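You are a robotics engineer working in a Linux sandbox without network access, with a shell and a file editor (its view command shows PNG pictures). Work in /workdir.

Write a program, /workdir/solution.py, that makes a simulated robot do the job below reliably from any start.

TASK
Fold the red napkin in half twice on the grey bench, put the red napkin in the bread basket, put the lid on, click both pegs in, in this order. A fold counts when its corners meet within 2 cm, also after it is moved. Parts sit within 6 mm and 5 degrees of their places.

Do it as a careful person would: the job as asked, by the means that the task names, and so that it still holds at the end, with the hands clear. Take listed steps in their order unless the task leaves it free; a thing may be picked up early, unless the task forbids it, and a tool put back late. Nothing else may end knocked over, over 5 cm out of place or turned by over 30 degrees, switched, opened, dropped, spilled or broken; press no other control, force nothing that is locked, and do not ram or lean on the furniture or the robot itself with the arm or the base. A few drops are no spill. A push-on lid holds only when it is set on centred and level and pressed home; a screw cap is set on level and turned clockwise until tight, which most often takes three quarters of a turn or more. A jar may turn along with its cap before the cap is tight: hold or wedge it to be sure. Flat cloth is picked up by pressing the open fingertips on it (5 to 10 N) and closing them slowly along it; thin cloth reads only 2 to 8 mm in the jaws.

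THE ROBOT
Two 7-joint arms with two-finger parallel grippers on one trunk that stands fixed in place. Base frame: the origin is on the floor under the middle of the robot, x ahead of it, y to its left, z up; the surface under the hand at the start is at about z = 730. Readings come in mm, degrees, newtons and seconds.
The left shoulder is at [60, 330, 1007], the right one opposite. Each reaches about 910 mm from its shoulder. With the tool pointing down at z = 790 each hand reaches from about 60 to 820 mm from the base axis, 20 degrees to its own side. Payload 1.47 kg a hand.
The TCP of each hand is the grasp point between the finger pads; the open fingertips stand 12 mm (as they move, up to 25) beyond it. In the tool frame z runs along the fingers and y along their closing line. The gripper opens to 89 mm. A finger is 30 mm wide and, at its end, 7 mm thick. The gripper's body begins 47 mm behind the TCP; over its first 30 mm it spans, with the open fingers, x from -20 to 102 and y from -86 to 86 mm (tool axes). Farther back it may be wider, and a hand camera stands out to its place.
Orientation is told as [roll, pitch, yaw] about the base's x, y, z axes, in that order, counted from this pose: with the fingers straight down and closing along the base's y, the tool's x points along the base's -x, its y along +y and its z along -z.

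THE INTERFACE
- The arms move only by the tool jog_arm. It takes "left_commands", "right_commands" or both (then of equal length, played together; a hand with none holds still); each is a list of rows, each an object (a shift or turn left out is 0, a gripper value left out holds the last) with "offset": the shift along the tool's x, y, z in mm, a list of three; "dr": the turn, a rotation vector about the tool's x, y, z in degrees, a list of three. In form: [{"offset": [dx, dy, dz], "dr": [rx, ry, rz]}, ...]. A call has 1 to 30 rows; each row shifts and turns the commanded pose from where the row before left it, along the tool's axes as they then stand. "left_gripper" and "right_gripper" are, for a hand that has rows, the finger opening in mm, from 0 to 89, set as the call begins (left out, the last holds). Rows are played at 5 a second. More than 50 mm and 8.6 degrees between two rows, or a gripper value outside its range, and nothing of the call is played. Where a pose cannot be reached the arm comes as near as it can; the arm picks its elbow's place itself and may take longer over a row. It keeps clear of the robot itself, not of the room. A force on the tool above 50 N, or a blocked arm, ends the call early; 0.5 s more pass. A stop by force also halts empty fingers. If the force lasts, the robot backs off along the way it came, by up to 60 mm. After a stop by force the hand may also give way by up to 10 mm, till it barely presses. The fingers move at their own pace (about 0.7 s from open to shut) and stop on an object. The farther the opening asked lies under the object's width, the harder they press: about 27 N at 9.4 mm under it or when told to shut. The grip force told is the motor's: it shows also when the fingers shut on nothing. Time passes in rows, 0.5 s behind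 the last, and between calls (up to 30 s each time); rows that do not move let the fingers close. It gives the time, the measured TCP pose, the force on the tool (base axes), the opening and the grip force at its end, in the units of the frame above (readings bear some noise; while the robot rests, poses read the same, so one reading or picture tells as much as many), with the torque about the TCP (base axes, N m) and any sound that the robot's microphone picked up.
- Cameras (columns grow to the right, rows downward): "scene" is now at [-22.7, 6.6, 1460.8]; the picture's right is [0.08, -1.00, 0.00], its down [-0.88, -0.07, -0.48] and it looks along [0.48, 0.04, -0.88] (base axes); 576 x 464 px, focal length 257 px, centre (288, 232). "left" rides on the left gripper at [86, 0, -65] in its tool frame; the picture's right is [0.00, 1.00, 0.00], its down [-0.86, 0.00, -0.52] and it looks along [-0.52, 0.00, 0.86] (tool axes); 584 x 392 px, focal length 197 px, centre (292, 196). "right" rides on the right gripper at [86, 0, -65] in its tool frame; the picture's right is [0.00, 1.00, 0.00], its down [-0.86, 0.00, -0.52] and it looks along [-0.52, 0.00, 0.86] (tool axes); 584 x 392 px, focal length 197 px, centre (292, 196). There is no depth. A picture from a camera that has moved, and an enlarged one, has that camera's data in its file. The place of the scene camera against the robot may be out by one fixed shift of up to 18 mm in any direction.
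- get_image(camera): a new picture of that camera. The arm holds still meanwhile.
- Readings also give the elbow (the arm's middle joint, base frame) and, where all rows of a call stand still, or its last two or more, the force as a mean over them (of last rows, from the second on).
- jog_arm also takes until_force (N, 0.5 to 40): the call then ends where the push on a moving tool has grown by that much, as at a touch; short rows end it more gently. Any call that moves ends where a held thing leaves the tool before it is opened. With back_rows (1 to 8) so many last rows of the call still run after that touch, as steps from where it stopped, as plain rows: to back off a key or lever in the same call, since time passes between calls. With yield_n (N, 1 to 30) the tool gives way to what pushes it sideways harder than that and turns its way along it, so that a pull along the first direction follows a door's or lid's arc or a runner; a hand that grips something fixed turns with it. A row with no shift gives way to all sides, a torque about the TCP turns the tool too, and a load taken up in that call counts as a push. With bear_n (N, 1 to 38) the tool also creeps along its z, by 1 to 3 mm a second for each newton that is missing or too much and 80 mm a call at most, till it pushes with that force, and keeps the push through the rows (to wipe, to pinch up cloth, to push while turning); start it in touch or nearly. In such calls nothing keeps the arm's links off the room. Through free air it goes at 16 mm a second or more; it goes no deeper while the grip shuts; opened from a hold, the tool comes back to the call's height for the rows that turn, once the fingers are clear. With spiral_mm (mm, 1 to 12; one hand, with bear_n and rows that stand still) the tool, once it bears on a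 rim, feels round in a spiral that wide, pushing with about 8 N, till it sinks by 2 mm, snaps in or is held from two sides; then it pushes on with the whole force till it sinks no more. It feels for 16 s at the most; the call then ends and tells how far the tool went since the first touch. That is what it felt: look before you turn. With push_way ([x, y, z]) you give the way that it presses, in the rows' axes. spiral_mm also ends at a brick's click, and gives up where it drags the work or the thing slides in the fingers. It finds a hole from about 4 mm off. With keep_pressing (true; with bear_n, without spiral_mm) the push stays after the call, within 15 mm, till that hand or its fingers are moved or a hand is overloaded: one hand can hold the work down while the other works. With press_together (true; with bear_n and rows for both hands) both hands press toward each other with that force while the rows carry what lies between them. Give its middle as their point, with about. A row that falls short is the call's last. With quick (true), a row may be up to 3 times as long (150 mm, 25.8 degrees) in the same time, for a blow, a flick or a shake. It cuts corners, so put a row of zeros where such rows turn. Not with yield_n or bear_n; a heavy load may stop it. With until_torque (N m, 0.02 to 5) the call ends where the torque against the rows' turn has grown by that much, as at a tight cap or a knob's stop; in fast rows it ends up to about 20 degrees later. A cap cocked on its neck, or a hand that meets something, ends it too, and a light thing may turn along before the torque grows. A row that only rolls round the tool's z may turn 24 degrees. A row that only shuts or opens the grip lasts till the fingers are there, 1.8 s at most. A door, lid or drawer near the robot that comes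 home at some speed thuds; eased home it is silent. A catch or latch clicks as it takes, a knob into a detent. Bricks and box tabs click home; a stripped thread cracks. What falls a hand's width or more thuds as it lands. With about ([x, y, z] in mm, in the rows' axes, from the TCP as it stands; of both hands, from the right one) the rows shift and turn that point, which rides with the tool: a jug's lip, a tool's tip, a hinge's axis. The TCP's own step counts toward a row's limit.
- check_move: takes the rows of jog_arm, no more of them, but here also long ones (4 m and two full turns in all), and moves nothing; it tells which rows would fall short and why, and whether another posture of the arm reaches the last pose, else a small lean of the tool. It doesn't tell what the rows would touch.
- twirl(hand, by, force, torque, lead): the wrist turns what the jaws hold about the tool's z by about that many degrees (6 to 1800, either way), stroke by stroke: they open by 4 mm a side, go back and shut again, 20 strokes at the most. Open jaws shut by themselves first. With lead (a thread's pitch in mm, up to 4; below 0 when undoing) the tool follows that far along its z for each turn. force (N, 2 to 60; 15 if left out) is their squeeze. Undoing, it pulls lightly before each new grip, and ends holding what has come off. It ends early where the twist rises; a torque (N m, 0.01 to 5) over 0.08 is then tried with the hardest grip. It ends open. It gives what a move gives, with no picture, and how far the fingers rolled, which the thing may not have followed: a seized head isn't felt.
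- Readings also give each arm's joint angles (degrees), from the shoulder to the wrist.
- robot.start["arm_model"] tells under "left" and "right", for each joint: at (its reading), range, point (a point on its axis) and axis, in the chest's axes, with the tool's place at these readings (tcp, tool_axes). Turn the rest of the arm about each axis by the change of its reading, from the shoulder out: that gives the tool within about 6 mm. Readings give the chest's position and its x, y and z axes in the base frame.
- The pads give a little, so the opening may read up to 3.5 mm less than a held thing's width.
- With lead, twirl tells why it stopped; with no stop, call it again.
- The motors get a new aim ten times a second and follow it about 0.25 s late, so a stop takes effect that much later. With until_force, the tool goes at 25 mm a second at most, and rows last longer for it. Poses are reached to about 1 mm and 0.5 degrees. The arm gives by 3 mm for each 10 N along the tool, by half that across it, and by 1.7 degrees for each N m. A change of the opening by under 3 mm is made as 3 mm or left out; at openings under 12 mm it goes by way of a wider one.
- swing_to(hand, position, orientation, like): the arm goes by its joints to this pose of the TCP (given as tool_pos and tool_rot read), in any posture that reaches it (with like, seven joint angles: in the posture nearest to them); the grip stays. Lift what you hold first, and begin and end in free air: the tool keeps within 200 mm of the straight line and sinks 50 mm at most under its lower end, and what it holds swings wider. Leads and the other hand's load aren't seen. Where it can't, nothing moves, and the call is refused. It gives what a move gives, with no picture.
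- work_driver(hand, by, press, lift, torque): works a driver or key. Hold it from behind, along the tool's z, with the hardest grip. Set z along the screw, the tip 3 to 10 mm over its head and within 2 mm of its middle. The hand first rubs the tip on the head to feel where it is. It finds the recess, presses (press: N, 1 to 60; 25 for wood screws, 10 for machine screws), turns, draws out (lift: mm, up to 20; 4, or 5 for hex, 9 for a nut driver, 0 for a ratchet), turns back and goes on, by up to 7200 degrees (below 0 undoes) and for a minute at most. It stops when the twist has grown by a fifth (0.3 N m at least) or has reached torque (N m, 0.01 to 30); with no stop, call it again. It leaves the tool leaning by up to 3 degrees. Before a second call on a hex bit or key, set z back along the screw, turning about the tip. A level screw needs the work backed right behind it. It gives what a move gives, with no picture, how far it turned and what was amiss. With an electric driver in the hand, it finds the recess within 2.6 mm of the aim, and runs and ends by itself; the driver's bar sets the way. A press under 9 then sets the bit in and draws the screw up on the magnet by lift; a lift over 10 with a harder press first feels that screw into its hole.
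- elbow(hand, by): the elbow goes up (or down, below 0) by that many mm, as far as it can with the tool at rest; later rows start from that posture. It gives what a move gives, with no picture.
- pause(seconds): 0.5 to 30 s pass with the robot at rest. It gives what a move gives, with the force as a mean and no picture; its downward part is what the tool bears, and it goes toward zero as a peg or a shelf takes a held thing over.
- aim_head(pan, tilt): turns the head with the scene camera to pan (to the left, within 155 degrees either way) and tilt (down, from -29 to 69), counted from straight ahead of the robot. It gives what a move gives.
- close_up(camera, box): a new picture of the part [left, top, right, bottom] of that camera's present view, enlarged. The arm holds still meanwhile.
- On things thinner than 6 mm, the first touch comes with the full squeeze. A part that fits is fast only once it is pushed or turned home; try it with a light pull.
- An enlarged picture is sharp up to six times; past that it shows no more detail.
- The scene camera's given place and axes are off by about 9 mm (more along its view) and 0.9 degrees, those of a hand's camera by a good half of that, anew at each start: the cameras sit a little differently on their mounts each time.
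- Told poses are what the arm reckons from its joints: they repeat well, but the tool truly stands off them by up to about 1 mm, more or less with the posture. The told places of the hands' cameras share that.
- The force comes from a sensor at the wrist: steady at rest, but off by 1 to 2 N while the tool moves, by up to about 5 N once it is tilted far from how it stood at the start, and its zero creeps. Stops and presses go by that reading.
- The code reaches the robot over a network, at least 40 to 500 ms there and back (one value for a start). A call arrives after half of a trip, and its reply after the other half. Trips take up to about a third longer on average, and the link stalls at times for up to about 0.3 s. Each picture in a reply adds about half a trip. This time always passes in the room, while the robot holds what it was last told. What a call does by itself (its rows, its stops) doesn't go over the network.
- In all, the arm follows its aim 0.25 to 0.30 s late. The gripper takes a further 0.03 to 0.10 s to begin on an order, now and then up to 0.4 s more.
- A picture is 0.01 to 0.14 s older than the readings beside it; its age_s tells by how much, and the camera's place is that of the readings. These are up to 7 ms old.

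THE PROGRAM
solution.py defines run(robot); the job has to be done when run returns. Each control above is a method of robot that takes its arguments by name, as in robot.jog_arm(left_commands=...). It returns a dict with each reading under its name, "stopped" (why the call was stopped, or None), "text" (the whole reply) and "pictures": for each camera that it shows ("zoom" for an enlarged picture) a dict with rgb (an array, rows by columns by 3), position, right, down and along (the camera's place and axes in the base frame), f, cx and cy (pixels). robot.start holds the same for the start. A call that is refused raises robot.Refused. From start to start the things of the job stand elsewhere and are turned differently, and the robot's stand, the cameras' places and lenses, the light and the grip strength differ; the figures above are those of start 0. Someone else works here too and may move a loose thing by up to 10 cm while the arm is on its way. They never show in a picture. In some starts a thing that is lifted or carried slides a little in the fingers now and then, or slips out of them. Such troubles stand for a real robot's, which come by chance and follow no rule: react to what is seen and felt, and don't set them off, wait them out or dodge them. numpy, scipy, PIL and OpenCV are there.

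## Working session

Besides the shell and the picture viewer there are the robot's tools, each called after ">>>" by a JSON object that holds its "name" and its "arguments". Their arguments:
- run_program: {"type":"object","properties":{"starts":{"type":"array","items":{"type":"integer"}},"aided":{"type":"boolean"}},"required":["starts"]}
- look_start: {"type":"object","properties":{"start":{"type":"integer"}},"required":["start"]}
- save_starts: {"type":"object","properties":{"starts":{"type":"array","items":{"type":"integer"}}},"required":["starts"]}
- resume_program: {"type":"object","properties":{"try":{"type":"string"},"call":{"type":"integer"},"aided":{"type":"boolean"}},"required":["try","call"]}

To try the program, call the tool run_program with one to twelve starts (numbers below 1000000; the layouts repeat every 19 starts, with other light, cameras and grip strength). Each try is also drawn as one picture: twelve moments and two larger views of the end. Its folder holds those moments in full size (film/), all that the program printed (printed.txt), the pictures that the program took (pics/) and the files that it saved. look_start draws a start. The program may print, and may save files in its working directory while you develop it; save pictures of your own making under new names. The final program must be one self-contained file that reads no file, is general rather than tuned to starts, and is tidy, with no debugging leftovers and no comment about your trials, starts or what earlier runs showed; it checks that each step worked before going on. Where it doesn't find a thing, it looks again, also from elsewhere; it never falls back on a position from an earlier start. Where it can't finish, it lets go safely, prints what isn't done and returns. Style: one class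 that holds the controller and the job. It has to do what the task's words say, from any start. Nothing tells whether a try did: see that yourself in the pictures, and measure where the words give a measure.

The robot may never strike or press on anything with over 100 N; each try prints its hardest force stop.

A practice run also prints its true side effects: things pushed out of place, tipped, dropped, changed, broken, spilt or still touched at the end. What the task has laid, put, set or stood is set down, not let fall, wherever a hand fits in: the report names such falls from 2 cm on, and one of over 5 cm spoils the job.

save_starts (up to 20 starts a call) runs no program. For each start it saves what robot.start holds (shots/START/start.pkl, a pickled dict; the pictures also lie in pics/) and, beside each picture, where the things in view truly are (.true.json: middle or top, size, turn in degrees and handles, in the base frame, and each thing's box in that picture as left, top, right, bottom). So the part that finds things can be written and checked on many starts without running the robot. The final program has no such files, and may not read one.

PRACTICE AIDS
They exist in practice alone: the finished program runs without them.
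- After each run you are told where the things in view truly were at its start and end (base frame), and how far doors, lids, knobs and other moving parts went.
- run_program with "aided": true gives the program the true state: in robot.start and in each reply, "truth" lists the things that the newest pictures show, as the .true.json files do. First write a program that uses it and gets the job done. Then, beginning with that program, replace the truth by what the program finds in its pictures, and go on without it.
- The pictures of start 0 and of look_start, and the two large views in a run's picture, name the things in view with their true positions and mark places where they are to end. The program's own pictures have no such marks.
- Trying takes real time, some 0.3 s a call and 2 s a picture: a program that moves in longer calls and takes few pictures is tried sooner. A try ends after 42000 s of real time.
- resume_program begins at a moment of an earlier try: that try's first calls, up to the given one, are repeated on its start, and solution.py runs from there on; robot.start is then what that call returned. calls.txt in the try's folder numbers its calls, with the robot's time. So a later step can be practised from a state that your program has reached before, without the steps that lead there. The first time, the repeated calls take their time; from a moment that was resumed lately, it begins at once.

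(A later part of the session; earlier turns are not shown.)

```bash
cd /workdir; ls; wc -l src/*.py; cat src/f_cloth.py
```

```text
build.sh
dev
lay.py
lg.sh
mont.py
pics
res.sh
runs
shots
show.sh
sl.sh
solution.py
src
src_v1
src_v2
src_v3
src_v4
start0
view
  219 src/a_geometry.py
   79 src/a_hand.py
  135 src/b_things.py
  203 src/c_cloth.py
  331 src/d_control.py
  262 src/e_rigid.py
  372 src/f_cloth.py
  131 src/g_job.py
 1732 total

    # ------------------------------------------------------------ room for the napkin

    def plan_zone(self):
        """Choose where the napkin is spread, between the basket and the lid, and the way in which it enters the basket."""
        xy, near = self.bench_grid(4.).xy.reshape(-1, 2), self.wall - BENCH_DEPTH
        right = xy[weave_distance(xy, self.basket) < 0, 1].max()
        left = xy[weave_distance(xy, self.lid) < 0, 1].min()
        x, y = max(near + 185, 370 + near / 2), max(right + 195, min(0, left - 230))
        if self.rack and self.rack.centre[1] - 46 < y + 195:
            y = max(self.rack.centre[1] - 241, (right + self.rack.centre[1] - 46) / 2)
        self.zone = at((x, y))
        entries = [heading(self.basket.yaw + turn) for turn in (0, 90, 180, 270)]
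        approach = lambda entry: np.array([self.basket.centre - u * entry + v * across(entry)
                                           for u in range(190, 370, 15) for v in range(-90, 91, 15)])
        self.entry = min(entries, key=lambda entry: norm(approach(entry).mean(0) - self.zone) + self.off_bench(approach(entry)))
        self.lane = np.vstack([xy[(abs(xy[:, 1] - y) < 205) & (xy[:, 0] < x + 270)][::7], approach(self.entry)[:, :2]])

    def off_bench(self, points):
        """By how much points come too near to the bench's edge or to the wall."""
        return max(0, self.wall - BENCH_DEPTH + 15 - points[:, 0].min(), points[:, 0].max() - self.wall + 15)

    def view_napkin(self):
        """Map the napkin from above, wherever it lies."""
        centre = at(self.heap.mean(0)) if len(self.heap) else self.zone
        for _ in range(3):
            hand = hand_for(centre)
            other = HANDS[hand == 'left']
            self.travel({hand: self.viewpoint(hand, centre, 480), other: self.rest_pose(other)}, settle=2)
            view, grid = self.picture(hand, centre, 245), make_grid(centre, (290, 250), 1.2)
            napkin = map_napkin(view, grid)
            if napkin and napkin.whole:
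                self.heap = grid.xy[napkin.mask][::40]
                self.note_pegs(view, grid)
                return napkin
            points = find_napkin(self.picture(hand), self.bench_grid())
            if not len(points):
                break
            centre = at((points.min(0) + points.max(0)) / 2)
        raise RuntimeError('the napkin is not seen')

    def clear_zone(self, napkin):
        """Move one thing that is in the napkin's way, if there is any. Gives whether there was."""
        if weave_distance(self.lane, self.lid).min() < 0:
            spot = self.free_spot(['left'], 168, lambda xy: np.linalg.norm(xy - self.lid.centre[:2], axis=1), [self.lid], 135, 170)
            if spot is not None:
                self.measure_lid('left')
                self.carry_lid('left', spot)
                return True
        room = lambda peg, points: np.linalg.norm(points - peg.centre[:2], axis=1).min()
        pegs = [peg for peg in self.pegs if room(peg, self.lane) < 35 or room(peg, self.heap) < 50]
        if not pegs:
            return False
        peg = max(pegs, key=lambda peg: room(peg, self.heap))
        if room(peg, self.heap) < 32:
            self.uncover(napkin, peg)
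            return True
        hand = 'left' if norm((peg.centre - SHOULDER['left'])[:2]) < 690 or peg.centre[1] > 0 else 'right'
        peg = self.examine(hand, peg)
        if not peg.whole:
            self.lay_peg(hand, peg)
            return True
        spot = self.free_spot([hand], 48, lambda xy: np.linalg.norm(xy - peg.centre[:2], axis=1), [peg], 80, 150)
        if spot is None:
            raise RuntimeError('there is no room for a peg')
        self.move_peg(hand, peg, spot)
        return True

    def uncover(self, napkin, peg):
        """Lift the napkin off a peg that it touches."""
        away = unit(napkin.centre - at(peg.centre))
        inner = self.heap[np.linalg.norm(self.heap - peg.centre[:2], axis=1) > 55]
        place = at(inner[np.argmin(np.linalg.norm(inner - (peg.centre + 45 * away)[:2], axis=1))])
        hand = 'left' if place[1] > -20 else 'right'
        pose = min((self.cloth_pose(hand, place, bearing(away) + turn) for turn in (0, 180)), key=lambda pose: self.strain(hand, pose, 50))
        self.make_room(hand, place)
        self.pinch({hand: pose}, 50, 8)
        pull = 95 * away
        pull[0] = max(pull[0], min(0, self.wall - BENCH_DEPTH + 150 - place[0]))
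        self.go({hand: [shifted(pose, UP * height + share * pull) for height, share in ((60, .25), (60, .9), (25, 1))]}, step=25.)
        self.let_go(hand, 60, 90.)

    # ------------------------------------------------------------ holding cloth

    def cloth_pose(self, hand, place, yaw, leans=(), uneven=1.):
        """A pose with both fingertips about level that leans at least as far as each of leans says."""
        pose = self.aim(hand, place, yaw, 50, uneven)
        lean = pose.lean
        for least in leans:
            lean = lean + max(0, norm(least) - lean @ unit(least)) * unit(least)
        return make_pose(place, pose.yaw, lean)

    def press(self, poses, opening, force):
        """Set the fingertips on the napkin and bear on it."""
        low = {hand: skimming(pose, opening, 2) for hand, pose in poses.items()}
        self.travel({hand: shifted(pose, UP * 22) for hand, pose in low.items()}, grip=opening, height=95.)
        self.move(low, step=6., until_force=force)
        for _ in range(5):
            self.hold(poses, 2, bear_n=force)
            if all(self.force(hand)[2] > force / 2 for hand in poses):
                break

    def pinch(self, poses, opening, force):
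        """Press the open fingertips on the napkin and close them along it."""
        self.press(poses, opening, force)
        if self.hold(poses, 1, grip=0, bear_n=force, limit=True):
            self.hold(poses, 1, grip=0, bear_n=force)
        self.taken.update(poses)
        self.move({hand: shifted(self.pose(hand), UP * 12) for hand in poses})
        if not all(.6 < self.opening(hand) < 17 for hand in poses):
            raise RuntimeError('the napkin was not caught')

    def pair_poses(self, centre, height, gap, askew, turn=0., pitch=0., uneven=40.):
        """Both hands side by side about centre, facing along turn, the fingers pitched that way.

        They close across the line between them, cameras outside, but for the turn that askew gives for each.
        """
        ways = {hand: -SIDE[hand] * heading(turn + 90) for hand in HANDS}
        return {hand: self.cloth_pose(hand, at(centre - way * gap / 2, height), bearing(way) + askew[hand],
                                      [lean_apart(gap) * way, pitch * heading(turn)], uneven) for hand, way in ways.items()}

    def both(self, stations, **options):
        """Take both hands through pairs of poses."""
        self.go({hand: [station[hand] for station in stations] for hand in HANDS}, within=25., **options)

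    # ------------------------------------------------------------ spreading the napkin

    def pair_grips(self, holds, inset):
        """Ways for both hands to take two holds, so far inside the edge, with their costs."""
        places = [hold.place if hold.inward is None else hold.place + (10 + inset) * hold.corner * hold.way + inset * hold.inward
                  for hold in holds]
        line = places[0] - places[1]
        turn, gap = wrap(bearing(line) - 90), norm(line)
        if abs(turn) > 105 or min(place[0] for place in places) < self.wall - BENCH_DEPTH + 15:
            return
        for flipped in [()] + [('left',), ('right',)] * (gap > 225) + [HANDS] * (gap > 290):
            cost, poses, turned = .2 * max(0, abs(turn) - 55) + 3 * len(flipped), {}, {}
            for hand, hold, place in zip(HANDS, holds, places):
                turned[hand] = -SIDE[hand] * 180 * (hand in flipped)
                square, middle = 180 + SIDE[hand] * 90 + turn, bearing(outward(hand, place)) + 180
                bent, most = wrap(bearing(hold.way) - square), np.clip(gap - 110, 15, 65)
                yaw = np.clip(square + np.clip(bent, -most, most) + turned[hand], middle - 160, middle + 160)
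                poses[hand] = self.cloth_pose(hand, place, yaw, [lean_apart(gap) * heading(yaw - turned[hand])])
                cost += .5 * abs(square + bent + turned[hand] - yaw) + self.strain(hand, shifted(poses[hand], UP * 3), 50)
                cost += 3 * max(0, abs(square - turn + turned[hand] - 180 + SIDE[hand] * 30) - 160)
            left, right = (hull(poses[hand], 50) @ unit(line) for hand in HANDS)
            cost += 5 * max(0, 10 - left.min() + right.max())
            spare = sum(10 + inset if hold.corner else 17 for hold in holds)
            yield cost, SimpleNamespace(poses=poses, askew=turned, reach=NAPKIN - 4 - spare, edge=holds[0].inward is not None)

    def choose_holds(self, napkin, inset, side):
        """The best grip to lift the napkin with, if any, and the way along x to lay it with the same face down.

        Holds toward side are preferred, and an edge that led the last time is passed over. Chance helps after many passes.
        """
        choices, pairs = [], [(merit + .5 * ((a.place + b.place) / 2 - napkin.centre) @ side, (a, b)) for merit, (a, b) in find_holds(napkin)]
        for merit, holds in sorted(pairs, key=lambda pair: -pair[0])[:25]:
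            merit += 20 * (self.passes > 4) * self.chance.random()
            for a, b in (holds, holds[::-1]):
                way = 1 if (napkin.centre - a.place) @ across(a.place - b.place) > 0 else -1
                again = way == self.way and unit(a.place - b.place)[1] > .8
                choices += [(merit - cost - 25 * again, grip, way) for cost, grip in self.pair_grips((a, b), inset)]
        return max(choices, key=lambda choice: choice[0])[1:] if choices else (None, 0)

    def spread(self, napkin, side=(0, 0, 0), top_only=False, flip=False):
        """Lift the napkin with both hands, draw it taut and lay it out with a long drag.

        A pinch astride the edge takes all layers there; one that is set inside it takes only the top layer.
        """
        inset = 24 if top_only else 10
        grip, way = self.choose_holds(napkin, inset, side)
        self.passes += 1
        if grip is None:
            return self.fetch_napkin(napkin)
        gap = norm(grip.poses['left'].tip - grip.poses['right'].tip)
        pair = lambda x, height, gap: self.pair_poses(vec(x, self.zone[1], 0), height, gap, grip.askew)
        length, far = NAPKIN - 10 + 35 * (gap < 230), min(790, self.wall - 110)
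        near = self.wall - BENCH_DEPTH + (20 + inset if grip.edge and gap > 270 else 150)
        way = 1 if far - near < NAPKIN - 30 else -way if flip else way
        end = max(self.zone[0] + (190 if grip.edge else 150) * way, near)
        start, top = np.clip(end - way * (length + 70), 270, far), length + 20
        self.pinch(grip.poses, 50, 8)
        lifted = pair(start, top, gap)
        stations = [{hand: self.hover(hand, self.pose(hand), 50, 0) for hand in HANDS}]
        for share in (.25, .5, .75):
            stations.append({hand: self.hover(hand, between(stations[0][hand], lifted[hand], share), 0, 0) for hand in HANDS})
            apart = stations[-1]['left'].tip - stations[-1]['right'].tip
            for hand in HANDS:
                stations[-1][hand].tip += SIDE[hand] * (gap * unit(apart) - apart) / 2
        self.heap, self.way = self.zone[None, :2], way
        self.both(stations + [lifted], step=35.)
        if gap < grip.reach - 8 and all(self.opening(hand) > .6 for hand in HANDS):
            self.move(pair(start, top, grip.reach + 6), step=10., until_force=3.5)
            gap = min(norm(self.pose('left').tip - self.pose('right').tip) - 3, grip.reach)
        else:
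            self.hold(HANDS, 4)
        path = (start + way * 50, top - 35), (start + way * (top - 60), 45), (end, 14)
        self.both([pair(x, height, gap) for x, height in path], step=35.)
        self.hold(HANDS, 1, grip=60)
        self.both([pair(end + way * 10, 70, gap)])
        self.fresh = True

    def smooth(self, napkin, way):
        """Press on one edge of the napkin and draw it that way along x, which rolls out what lies folded under it."""
        inner = napkin.grid.xy[morph(napkin.mask, cv2.MORPH_ERODE, 14 / napkin.grid.step)]
        ends = {hand: inner[np.argmax(inner @ vec(way, SIDE[hand] * .5))] for hand in HANDS}
        line = ends['left'] - ends['right']
        places = {hand: inner[np.argmin(np.linalg.norm(inner - ends[hand] + SIDE[hand] * .12 * line - vec(5 * way, 0), axis=1))] for hand in HANDS}
        line, middle = at(places['left']) - at(places['right']), at(places['left'] + places['right']) * vec(.5, .5, 1)
        goal = middle + vec(100 * way, np.clip(self.zone[1] - napkin.centre[1], -20, 20), 0)
        goal[0] = np.clip(goal[0], max(self.wall - BENCH_DEPTH + 20, 290), min(self.wall - 100, 830))
        pair = lambda middle, line: self.pair_poses(middle, 0, norm(line), dict.fromkeys(HANDS, 0), bearing(line) - 90)
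        first, last = pair(middle, line), pair(goal, norm(line) * unit(line * vec(.4, 1, 0)))
        if line[1] < 130 or abs(line[0]) > 90 or any(self.strain(hand, poses[hand], 0) > 30 for poses in (first, last) for hand in HANDS):
            return
        self.press(first, 0, 4)
        self.move({hand: shifted(self.pose(hand), last[hand].tip - first[hand].tip) for hand in HANDS}, step=12., bear_n=4)
        self.go({hand: self.hover(hand, self.pose(hand), 50, 0) for hand in HANDS}, within=25.)
        self.heap = self.zone[None, :2]

    def curl(self, napkin, out):
        """How high the spread napkin's corner that points along out stands, judged by a second, slanting look."""
        tip = farthest(napkin, out)
        over = tip - 210 * out
        hand = hand_for(over)
        yaw = min((bearing(out) + 90, bearing(out) - 90), key=lambda yaw: wrist_yaw(hand, over, yaw)[1])
        self.make_room(hand, over + vec(0, -SIDE[hand] * 100, 0))
        self.travel({hand: self.viewpoint(hand, over, 190, yaw, 20.)}, settle=2)
        view = self.picture(hand, tip, 80)
        slanted = map_napkin(view, make_grid(tip - 25 * out, 90, 1.2))
        if slanted is None:
            raise RuntimeError("the napkin's corner is not seen")
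        slopes = [(tip - place) @ out / (place[2] - BENCH_Z) for place in (view.place, napkin.seen_from)]
        return 2 + (farthest(slanted, out) - tip) @ out / (slopes[0] - slopes[1])

    # ------------------------------------------------------------ folding

    def crowding(self, points):
        """How badly cloth at these points would meet things or leave the bench (0: not at all)."""
        return 4 * max(15 - self.clearance(points).min(), self.off_bench(points))

    def lay_fold(self, poses, wanted, turn, askew, pitch):
        """Lift the napkin by the ridge that both hands hold, and lay both halves down together.

        The fold leads, against the way turn, and the napkin's middle ends near the place wanted.
        """
        def laid(goal, along, height, share=1.):
            return self.pair_poses(goal - along * heading(turn), height, gap, askew, turn, pitch * share)

        def cost(goal):
            stations = laid(goal, -140, 170, .4), laid(goal, -5, 45), laid(goal, end, low), laid(goal, 95, low, .7)
            return (.1 * norm(goal - wanted) + self.crowding(goal + swept)
                    + sum(self.strain(hand, pose, wide) for poses in stations for hand, pose in poses.items()))

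        left, right = (at(poses[hand].tip) for hand in HANDS)
        gap, centre, first = norm(left - right), (left + right) / 2, wrap(bearing(left - right) - 90)
        wide, hang, end = 44 - pitch / 3.5, (NAPKIN - RIDGE) / 2, 88 - RIDGE / 2
        low = max(10, 7 + max(BENCH_Z - hull(pose, wide)[:, 2].min() for pose in laid(wanted, end, 0).values()))
        swept = np.array([u * heading(turn) + v * (gap / 2 + 25) * heading(turn + 90)
                          for u in range(-90, 140, 20) for v in np.linspace(-1, 1, 15)])
        goal = min((wanted + vec(x, y, 0) for x in range(-100, 61, 20) for y in range(-60, 61, 20)), key=cost)
        start = goal + 140 * heading(turn)
        stations = [self.pair_poses(centre + share * (start - centre), hang + 34, gap, askew, first + share * (turn - first))
                    for share in (0, .33, .67, 1)]
        self.heap = goal[None, :2]
        self.both([{hand: shifted(pose, UP * 100) for hand, pose in poses.items()}] + stations, step=25., settle=4)
        self.hanging()
        path = (-135, hang + 14, .4), (-85, hang - 16, .7), (end - 70, 45), (end - 25, max(30, low)), (end, low)
        self.both([laid(goal, *step) for step in path], step=25.)
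        self.hold(HANDS, 1, grip=wide)
        self.both([laid(goal, 95, low, .7), laid(goal, 105, 80, .3)], step=20.)

    def hanging(self):
        if min(self.opening(hand) for hand in HANDS) < .6:
            raise RuntimeError('the napkin slipped out')

    def ridge_poses(self, left, right, askew):
        """Both hands closing across the line through two places on the bench."""
        return self.pair_poses((left + right) / 2, 0, norm(left - right), askew, wrap(bearing(left - right) - 90), uneven=0.)

    def fold_once(self, middles):
        """Pinch up the middle line of the spread napkin and fold it there."""
        askew = {'left': -180, 'right': 0}
        ahead = across(middles['left'].way)
        poses = self.ridge_poses(*(middles[hand].place + 20 * middles[hand].way + 1.5 * ahead for hand in HANDS), askew)
        self.pinch(poses, RIDGE, 8)
        self.lay_fold(poses, self.zone + vec(10, 0, 0), FIRST_FOLD, askew, 0)

    def pinch_fold(self, pose, way):
        """Pinch both layers of the halved napkin where they are joined; a pinch that takes only one is spread again."""
        for outward_by in (0, 2, -3):
            self.pinch({'right': shifted(pose, -outward_by * way)}, RIDGE, 12)
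            if self.opening('right') > 2.6:
                return
            self.move({'right': shifted(self.pose('right'), -UP * 12)}, step=4., until_force=6)
            self.hold(['right'], 2, bear_n=10)
            self.hold(['right'], 4, grip=RIDGE, bear_n=10)
        raise RuntimeError('only one layer of the napkin was caught')

    def fold_again(self, napkin):
        """Fold the halved napkin across its middle.

        A pinch takes both layers only where they are joined. So the right hand pinches the fold and draws
        it aside, which raises a ridge in both layers, and the left hand closes on the open end of that ridge.
        """
        centre, way, _ = bounding_box(napkin, FIRST_FOLD)
        u, v = (napkin.outline - centre[:2]) @ way[:2], (napkin.outline - centre[:2]) @ across(way)[:2]
        fold, rim = (np.median(u[(abs(v) < 40) & (side * u > 0)]) for side in (-1, 1))
        askew = dict.fromkeys(HANDS, 0)
        poses = self.ridge_poses(centre + (rim - 25) * way, centre + (fold + 17) * way, askew)
        self.make_room('right', poses['right'].tip)
        self.pinch_fold(poses['right'], way)
        eased = make_pose(poses['right'].tip + UP * 15, poses['right'].yaw, poses['right'].lean - 8 * way)
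        self.go({'right': [eased, shifted(eased, -DRAW * way)]}, step=10.)
        poses = {hand: shifted(pose, -DRAW * way) for hand, pose in poses.items()}
        self.travel({'left': skimming(poses['left'], 0, 40)}, grip=RIDGE, height=90.)
        self.go({'left': skimming(poses['left'], 0, 10)}, step=12., settle=1)
        self.hold(['left'], 1, grip=0)
        self.taken.update(poses)
        if not 3. < self.opening('left') < 8:
            raise RuntimeError('the ridge in the napkin was missed')
        self.lay_fold(poses, self.zone + vec(85, 0, 0), 0, askew, 40)

    # ------------------------------------------------------------ into the basket, and out of it

    def put_napkin(self, napkin):
        """Pinch up the closed edge of the twice folded napkin, and draw it over a side of the basket into it."""
        centre, way, sizes = bounding_box(napkin, 0)
        out, arm, basket = -across(way), sizes[1] / 2 - 17, self.basket.centre
        self.entry = entry = heading(bearing(self.entry) + wrap(self.basket.yaw - bearing(self.entry), 90))
        place, turn = centre + arm * out, wrap(bearing(entry) - bearing(out))
        yaw = min((bearing(out) + 90, bearing(out) - 90),
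                  key=lambda yaw: max(wrist_yaw('right', place, yaw)[1], wrist_yaw('right', basket, yaw + turn)[1]))
        pick, ready = self.cloth_pose('right', place, yaw, [-2.5 * out], 0.), basket - (200 + arm) * entry
        path = [(at(centre + share * (ready - centre) + arm * heading(bearing(out) + share * turn), 20), share * turn, 0)
                for share in np.linspace(0, 1, 7)]
        path += [(at(basket + along * entry, height), turn, lean) for along, height, lean in
                 ((-185, 85, 0), (-110, 95, 0), (-40, 75, 0), (30, 50, 5), (78, 25, 10), (66, 10, 10))]
        stations = [make_pose(tip, pick.yaw + turned, self.cloth_pose('right', tip, yaw + turned, [lean * entry], 40.).lean)
                    for tip, turned, lean in path]
        self.make_room('right', place)
        self.pinch({'right': pick}, 46, 8)
        if self.opening('right') < 3.9:
            raise RuntimeError('not all layers of the napkin were caught')
        self.heap = basket[None, :2]
        self.go({'right': stations}, step=22.)
        self.let_go('right', 40, 90.)

    def stowed_miss(self):
        """About how far the corners of the napkin in the basket lie from each other."""
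        centre = at(self.basket.centre, 10)
        napkin = map_napkin(self.look('right', centre, 170, 400), make_grid(centre, 190, 1.2), 10.)
        inside = napkin and box_distance(napkin.outline, centre, self.basket.yaw, (BASKET_INNER, BASKET_INNER)).max() < 8
        return fold_miss(napkin, across(self.entry), 2) if inside else np.inf

    def fetch_napkin(self, napkin):
        """Bring a napkin that lies in or on the basket back to the bench."""
        inner = napkin.grid.xy[morph(napkin.mask, cv2.MORPH_ERODE, 12 / napkin.grid.step)][::7]
        depth = box_distance(inner, self.basket.centre, self.basket.yaw, (BASKET_INNER, BASKET_INNER))
        place = at(inner[np.argmax(np.minimum(abs(depth + 10), 70) - 20 * (depth > 0) + .02 * inner[:, 1])])
        inside = weave_distance(place, self.basket) < 0
        poses = [self.cloth_pose('right', at(place, 4 * inside), self.basket.yaw + turn) for turn in (0, 90, 180, 270)]
        pose = min(poses, key=lambda pose: self.strain('right', shifted(pose, UP * 3), 50, [self.basket] * int(inside))
                   + .1 * wrist_yaw('right', place, pose.yaw)[1])
        self.make_room('right', self.zone + vec(0, 60, 0))
        self.pinch({'right': pose}, 50, 8)
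        self.taken['right'] = self.cloth_pose('right', self.zone, pose.yaw)
        stations = [self.hover('right', pose, 150, 0), self.aim('right', at(self.zone + vec(100, -40, 0), 330), pose.yaw),
                    self.aim('right', at(self.zone + vec(60, 0, 0), 200), pose.yaw), self.aim('right', at(self.zone - vec(70, 0, 0), 18), pose.yaw)]
        self.heap = self.zone[None, :2]
        self.go({'right': stations}, step=30., within=25.)
        self.let_go('right', 60, 90.)
```

```bash
cd /workdir; cat src/a_geometry.py src/a_hand.py; cat src/g_job.py
```

```text
"""Fold the napkin twice, lay it in the bread basket, put the lid on and click both pegs in."""
from types import SimpleNamespace

import cv2
import numpy as np
from scipy import ndimage, spatial
from scipy.optimize import least_squares
from scipy.spatial.transform import Rotation

# The robot (mm). Hand poses are those of the tip of the closed fingers.
HANDS = ('left', 'right')
SIDE = {'left': 1, 'right': -1}
SHOULDER = {'left': np.array([60., 330, 1007]), 'right': np.array([60., -330, 1007])}
TIP = 25.
ARM_REACH, ARM_SPAN, WRIST_BACK, WRIST_ASIDE = 634., 405., 272., 76.
TOOL_DOWN = np.diag([-1., 1, -1])
CAMERA_PLACE = np.array([86.4, 0, -89.7])
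CAMERA_AXES = np.array([[0, -.8562, -.5166], [1, 0, 0], [0, -.5166, .8562]])
CAMERA_TILT = 31.1
PAD_HALF, PAD_SHORT = 15., 13.
BEND = .45
FREE_ROWS = 0.15
UP = np.array([0., 0, 1])

# The bench and the things on it (mm).
BENCH_Z, BENCH_DEPTH, BENCH_HALF = 730., 600., 640.
SILL_OUT, SILL_LOW = 32., 905.
HOLE_OUT, BASKET_HOLE, LID_HOLE, BASKET_INNER = 145., 4.5, 6.7, 110.
BLOCK_TOP, TAB_TOP, KNOB_MIDDLE, RACK_TOP = 34., 5., 44., 25.
PEG_RADIUS, PEG_LENGTH, PEG_TOP = 10.5, 46., 66.5
KNOB_GRIP, PIN_GRIP, HEAD_GRIP = 34., 19., 14.
NAPKIN, CHECK, STRIPE = 340., 34., 6.
FIRST_FOLD, RIDGE, DRAW = 60., 47., 50.


# ---------------------------------------------------------------- geometry

def vec(*parts):
    return np.array(parts, float)


def norm(v):
    return float(np.linalg.norm(v))


def unit(v):
    return np.asarray(v, float) / max(norm(v), 1e-9)


def at(p, height=0.):
    """The point that lies so high over the bench at p."""
    return vec(p[0], p[1], BENCH_Z + height)


def heading(degrees):
    return vec(np.cos(np.radians(degrees)), np.sin(np.radians(degrees)), 0)


def bearing(v):
    return float(np.degrees(np.arctan2(v[1], v[0])))


def across(v):
    return vec(-v[1], v[0], 0)


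def wrap(degrees, period=360.):
    return (degrees + period / 2) % period - period / 2


def spin(degrees):
    """The matrix of a rotation vector given in degrees."""
    return Rotation.from_rotvec(np.radians(degrees)).as_matrix()


def tool_axes(yaw, lean=(0, 0, 0)):
    """Tool axes for a yaw and a lean; the lean is the way, in degrees, that the fingers point."""
    return spin(-across(lean)) @ spin(UP * yaw) @ TOOL_DOWN


def yaw_and_lean(axes):
    z = axes[:, 2]
    lean = unit(vec(z[0], z[1], 0)) * np.degrees(np.arccos(np.clip(-z[2], -1, 1)))
    return bearing(-(spin(across(lean)) @ axes)[:, 0]), lean


def tip_rise(opening):
    """How far the fingertips draw back as the jaws open."""
    return 55 * (1 - np.sqrt(1 - (max(opening / 2 - 8.5, 0) / 55) ** 2))


# ---------------------------------------------------------------- pictures

def make_view(picture, mount=None):
    """A picture with its camera, corrected by the mount error (shift and turn, camera axes)."""
    axes = np.column_stack([picture[k] for k in ('right', 'down', 'along')]).astype(float)
    place = np.array(picture['position'], float)
    if mount is not None:
        place, axes = place + axes @ mount[:3], axes @ spin(mount[3:])
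    return SimpleNamespace(rgb=np.asarray(picture['rgb']), place=place, axes=axes, f=picture['f'],
                           centre=vec(picture['cx'], picture['cy']))


def project(view, points):
    d = (np.asarray(points, float) - view.place) @ view.axes
    return view.centre + view.f * d[..., :2] / np.maximum(d[..., 2:], 1e-6)


def lift_to(view, point, height):
    """Where the sight line through a point meets the level so high over the bench."""
    ray = np.asarray(point, float) - view.place
    return view.place + ray * (BENCH_Z + height - view.place[2]) / ray[..., 2:]


def meeting_point(views, points):
    """Where the sight lines of some views, each through its point, come nearest to each other."""
    rays = [unit(point - view.place) for view, point in zip(views, points)]
    planes = [np.eye(3) - np.outer(ray, ray) for ray in rays]
    return np.linalg.solve(sum(planes), sum(plane @ view.place for plane, view in zip(planes, views)))


def make_grid(centre, half, step):
    """A map of the bench: rows run along x, columns along y."""
    half = np.broadcast_to(half, 2)
    x, y = (centre[k] + np.arange(-half[k], half[k] + step / 2, step) for k in (0, 1))
    return SimpleNamespace(origin=vec(x[0], y[0]), step=step, shape=(len(x), len(y)),
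                           xy=np.stack(np.meshgrid(x, y, indexing='ij'), -1))


def cells(grid, points):
    """Row and column of points on a map."""
    return (np.asarray(points, float)[..., :2] - grid.origin) / grid.step


def sample(grid, image, points, order=1):
    return ndimage.map_coordinates(image, np.moveaxis(cells(grid, points), -1, 0), order=order, mode='nearest')


def top_view(view, grid, height=0.):
    """The picture laid on a level, and the part of that map that it shows clear of the fingers."""
    z = np.broadcast_to(BENCH_Z + np.asarray(height, float), grid.shape)
    uv = project(view, np.dstack([grid.xy, z]))
    rows, columns = view.rgb.shape[:2]
    seen = ((uv[..., 0] > 1) & (uv[..., 0] < columns - 1) & (uv[..., 1] > 1)
            & (uv[..., 1] < min(rows - 1, view.centre[1] + FREE_ROWS * view.f)))
    uv = np.clip(uv - .5, -9, 9999).astype(np.float32)
    return cv2.remap(view.rgb, uv[..., 0], uv[..., 1], cv2.INTER_LINEAR).astype(np.float32), seen


def disc(radius):
    size = 2 * max(int(round(radius)), 1) + 1
    return cv2.getStructuringElement(cv2.MORPH_ELLIPSE, (size, size))


def morph(mask, operation, radius):
    return cv2.morphologyEx(mask.astype(np.uint8), operation, disc(radius)) > 0


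def blobs(mask):
    """The connected parts of a mask, largest first."""
    labels, count = ndimage.label(mask)
    sizes = np.bincount(labels.ravel())[1:]
    return [labels == k + 1 for k in np.argsort(-sizes)[:min(count, 25)]]


def pad_edges(opening):
    """The far edge and the end of each finger pad, with a point on the pad (camera axes)."""
    edges = []
    for y in (-opening / 2, opening / 2):
        middle = (0, y, -PAD_SHORT - 20)
        edges.append([(-PAD_HALF, y, -PAD_SHORT - 5), (-PAD_HALF, y, -PAD_SHORT - 36), middle])
        edges.append([(4 - PAD_HALF, y, -PAD_SHORT), (PAD_HALF - 4, y, -PAD_SHORT), middle])
    return (np.array(edges) - CAMERA_PLACE) @ CAMERA_AXES


def trace_edge(grey, start, end, inside):
    """Points of the straight outline of a dark pad that runs near the line from start to end."""
    normal = across(unit(end - start))[:2]
    normal *= -np.sign(normal @ (inside - start))
    along, offsets = np.linspace(0, 1, 41), np.arange(-60, 60.1, .5)
    points = start + along[:, None, None] * (end - start) + offsets[None, :, None] * normal
    profile = ndimage.map_coordinates(grey, [points[..., 1] - .5, points[..., 0] - .5], order=1, mode='nearest')
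    slope = np.gradient(profile, axis=1)
    plain = np.roll(ndimage.maximum_filter1d(abs(slope), 24, axis=1), 22, axis=1) < 1.5
    votes = np.clip(slope / (profile + 12), 0, .03) * plain
    best, track = -1, None
    for slant in range(-20, 21):
        shifts = np.round((along - .5) * slant).astype(int)
        score = ndimage.gaussian_filter(np.mean([np.roll(v, -s) for v, s in zip(votes, shifts)], 0), 1.)[16:-16]
        if score.max() > best:
            best, track = score.max(), 16 + score.argmax() + shifts
    found = []
    for row, guess in enumerate(track):
        k = guess - 4 + slope[row, guess - 4:guess + 5].argmax()
        before, peak, after = slope[row, k - 1:k + 2]
        if peak > max(.5, before, after):
            found.append(points[row, k] + normal * .25 * (before - after) / (before - 2 * peak + after))
    return np.reshape(found, (-1, 2))


def fit_mount(view, opening):
    """The error of a hand camera's mount from the open fingers in its picture, and the fit's miss in pixels."""
    def pixels(points, mount):
        d = (points - mount[:3]) @ spin(mount[3:])
        return view.centre + view.f * d[..., :2] / d[..., 2:]

    def misses(mount):
        lines = pixels(edges, mount)
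        parts = [(found - a) @ across(unit(b - a))[:2] for (a, b, _), found in zip(lines, traced)]
        return np.concatenate(parts + [mount[:3] * .07, mount[3:] * .7])

    edges = pad_edges(opening)
    grey = ndimage.gaussian_filter(view.rgb.mean(2), 1.)
    mount = np.zeros(6)
    for _ in range(3):
        traced = [trace_edge(grey, *line) for line in pixels(edges, mount)]
        traced = [found if len(found) >= 20 else found[:0] for found in traced]
        mount = least_squares(misses, mount, loss='soft_l1', f_scale=.3).x
    return mount, float(np.percentile(abs(misses(mount)[:-6]), 70)) if all(map(len, traced)) else np.inf


# ---------------------------------------------------------------- the hand's shape and reach

def make_pose(tip, yaw, lean=(0, 0, 0)):
    return SimpleNamespace(tip=vec(*tip), yaw=float(yaw), lean=vec(*lean), axes=tool_axes(yaw, lean))


def shifted(pose, shift):
    return make_pose(pose.tip + shift, pose.yaw, pose.lean)


def between(a, b, share):
    return make_pose(a.tip + share * (b.tip - a.tip), a.yaw + share * (b.yaw - a.yaw), a.lean + share * (b.lean - a.lean))


def outward(hand, point):
    return unit(at(point) - at(SHOULDER[hand]))


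def hand_for(point):
    return 'left' if point[1] > -70 else 'right'


def wrist_yaw(hand, point, yaw):
    """The same yaw, counted the way that the wrist can roll to it, and its distance from mid range."""
    middle = bearing(outward(hand, point)) + 180
    return middle + wrap(yaw - middle), abs(wrap(yaw - middle))


def overreach(hand, pose):
    """How far beyond the arm's reach a pose lies (below 0: within)."""
    z, arm = pose.axes[:, 2], pose.tip - SHOULDER[hand]
    return norm(arm - WRIST_BACK * z - WRIST_ASIDE * unit(arm - z * (arm @ z))) - ARM_REACH


def cramp(hand, pose):
    """By how much a pose lies too near to the shoulder (below 0: not)."""
    return -overreach(hand, pose) - ARM_SPAN


def lean_apart(gap):
    """By how many degrees two hands lean away from each other when their tips are so near."""
    return float(np.clip(.25 * (185 - gap), 0, 20))


def fingertips(pose, opening):
    """The corners of both fingertips."""
    corners = [(x, side * y, -tip_rise(opening)) for x in (-PAD_HALF, PAD_HALF) for side in (-1, 1)
               for y in (opening / 2, opening / 2 + 7)]
    return pose.tip + np.array(corners) @ pose.axes.T


def skimming(pose, opening, gap):
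    """The pose raised till its lowest fingertip is so far over the level of its tip."""
    return shifted(pose, UP * (gap + pose.tip[2] - fingertips(pose, opening)[:, 2].min()))


def hull(pose, opening):
    """Points on the outside of a hand; the first eight are the fingertips."""
    links = [(x, side * (52 + .39 * opening) * share, z) for x in (-12, 12) for side in (-1, 1)
             for z, share in ((-45, .66), (-70, 1))]
    palm = [(x, y, z) for x in (-24, 34) for y in (-50, 50) for z in range(-72, -180, -25)]
    camera = [(x, y, z) for x, z in ((85, -88), (111, -110), (98, -126)) for y in (-16, 16)]
    box = [(-56, y, z) for y in (-19, 19) for z in (-105, -126, -147)]
    wrist = [(*((56 if z == -190 else 40) * heading(a)[:2]), z) for a in range(0, 360, 45) for z in range(-190, -330, -22)]
    return np.vstack([fingertips(pose, opening), pose.tip + np.array(links + palm + camera + box + wrist) @ pose.axes.T])


def box_distance(points, centre, yaw, half, rounding=0.):
    """The distance of points from a box that lies on the bench (below 0: inside)."""
    d = (np.asarray(points, float)[..., :2] - centre[:2]) @ np.column_stack([heading(yaw), heading(yaw + 90)])[:2]
    q = abs(d) - vec(*half) + rounding
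    return np.linalg.norm(np.maximum(q, 0), axis=-1) + np.minimum(q.max(-1), 0) - rounding


def weave_distance(points, thing):
    return np.minimum(box_distance(points, thing.centre, thing.yaw, (thing.half, thing.half), 35),
                      box_distance(points, thing.centre, thing.yaw, (HOLE_OUT + 14, 17)))

    # ------------------------------------------------------------ the job

    def advance_napkin(self):
        """Look at the napkin and do what it needs next. Gives whether it lies folded in the basket."""
        self.ease_arms()
        napkin, folds, self.folds = self.view_napkin(), self.folds, 0
        limit = min(17 + self.redone, 21)
        if weave_distance(self.heap, self.basket).min() < -12:
            self.stowed = folds >= 2 and self.stowed_miss() < limit + 2
            if not self.stowed:
                self.redone += 1
                self.fetch_napkin(napkin)
        elif not folds:
            self.prepare_napkin(napkin)
        elif fold_miss(napkin, heading(FIRST_FOLD * (folds == 1)), min(folds, 2)) > limit:
            self.redone += 1
            self.spread(napkin, heading(FIRST_FOLD if folds == 1 else 45), top_only=True)
        elif folds == 1:
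            self.folds = 1
            self.fold_again(napkin)
            self.folds = 2
        else:
            self.folds = 2
            self.locate('right', self.basket)
            self.put_napkin(napkin)
        return self.stowed

    def prepare_napkin(self, napkin):
        """Take one step toward a napkin that lies flat on a clear bench, and fold it once when it does."""
        if self.clear_zone(napkin):
            return
        middles, area, fresh, self.fresh = find_middle_line(napkin), napkin.area / NAPKIN ** 2, self.fresh, False
        if middles:
            top = unit(middles['left'].way + across(middles['left'].way))
            curled = next((out for out, most in ((top, 11), (-top, 14)) if self.curl(napkin, out) > most + 2 * self.flips), None)
            if curled is None:
                self.fold_once(middles)
                self.folds, self.passes, self.area, self.way = 1, 0, .5, None
            else:
                self.flips += 1
                self.spread(napkin, curled, flip=True)
        elif fresh and area > .6:
            self.smooth(napkin, -self.way)
        else:
            before, self.area = self.area, area
            self.spread(napkin, top_only=area < min(.7, before + .06))

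    def put_lid(self):
        """Bring the lid onto the basket, by way of a place that both hands reach. Gives whether it is seated."""
        self.heap = self.lane = np.zeros((0, 2))
        self.ease_arms()
        if self.lid.level > TAB_TOP:
            self.measure_lid('right')
            self.basket.centre, self.basket.yaw = self.lid.centre, self.lid.yaw
            self.seats = [at(hole, BLOCK_TOP) for hole in self.lid.holes]
            return True
        if norm((self.lid.centre - SHOULDER['right'])[:2]) > 690:
            self.measure_lid('left')
            self.carry_lid('left', self.lid_spot(), self.basket.yaw)
        else:
            if not self.locate('right', self.basket):
                raise RuntimeError("the basket's holes are not seen")
            self.measure_lid('right')
            self.carry_lid('right', self.basket.centre, self.basket.yaw, BLOCK_TOP)
        return False

    def click_peg(self, index):
        """Stand a peg in a hole, unless one stands there, and click it home."""
        self.ease_arms()
        if not (self.mishaps and not self.holding('right') and self.peg_stands(index)):
            self.stand_peg(index)
        self.press_peg(index)
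        return True

    def put_back(self, hands):
        """Set down what these hands hold, where they took it, and open them."""
        homes = {hand: self.taken[hand] for hand in hands if hand in self.taken and self.opening(hand) > .6}
        self.taken = {hand: pose for hand, pose in self.taken.items() if hand not in hands}
        if homes:
            self.travel({hand: shifted(pose, UP * 24) for hand, pose in homes.items()}, height=130.)
            self.move({hand: shifted(pose, UP * 1) for hand, pose in homes.items()}, step=5., until_force=4)
        self.hold(hands, 1, grip={hand: min(max(self.opening(hand) + 18, 40), 89) for hand in hands})
        self.go({hand: self.hover(hand, self.pose(hand), 60, 60) for hand in hands}, step=25., within=40.)

    def recover(self):
        """Empty the hands, but for a peg that is ready for its hole, and map the bench anew."""
        self.peg_ready = self.peg_ready and self.holding('right')
        if self.mount:
            self.put_back(HANDS[:1] if self.peg_ready else HANDS)
            self.rest(*HANDS)
            self.ease_arms()
        else:
            self.calibrate()
            for hand in HANDS:
                self.straighten(hand)
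        self.survey((0, -50, 40)[self.mishaps % 3])
        if not self.stowed:
            self.plan_zone()
        self.lost = False

    def work(self, step, rounds):
        """Repeat a step till it says that its part is done, and recover from what goes wrong. Gives whether it is."""
        self.mishaps = 0
        for _ in range(rounds):
            try:
                if self.lost:
                    self.recover()
                if step():
                    return True
            except (RuntimeError, self.robot.Refused) as trouble:
                print('Trying again:', trouble)
                self.lost, self.mishaps = True, self.mishaps + 1
        return False

    def run(self):
        parts = [('fold the napkin twice and put it in the basket', self.advance_napkin, 90), ('put the lid on', self.put_lid, 14),
                 ('click the first peg in', lambda: self.click_peg(0), 8), ('click the second peg in', lambda: self.click_peg(1), 8)]
        while parts and self.work(*parts[0][1:]):
            parts.pop(0)
        try:
            if parts:
                self.put_back(HANDS)
            self.rest(*HANDS)
        except (RuntimeError, self.robot.Refused) as trouble:
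            print('The hands are not drawn back:', trouble)
        print('Not done: ' + '; '.join(part[0] for part in parts) if parts else 'The job is done.')


def run(robot):
    Job(robot).run()
```

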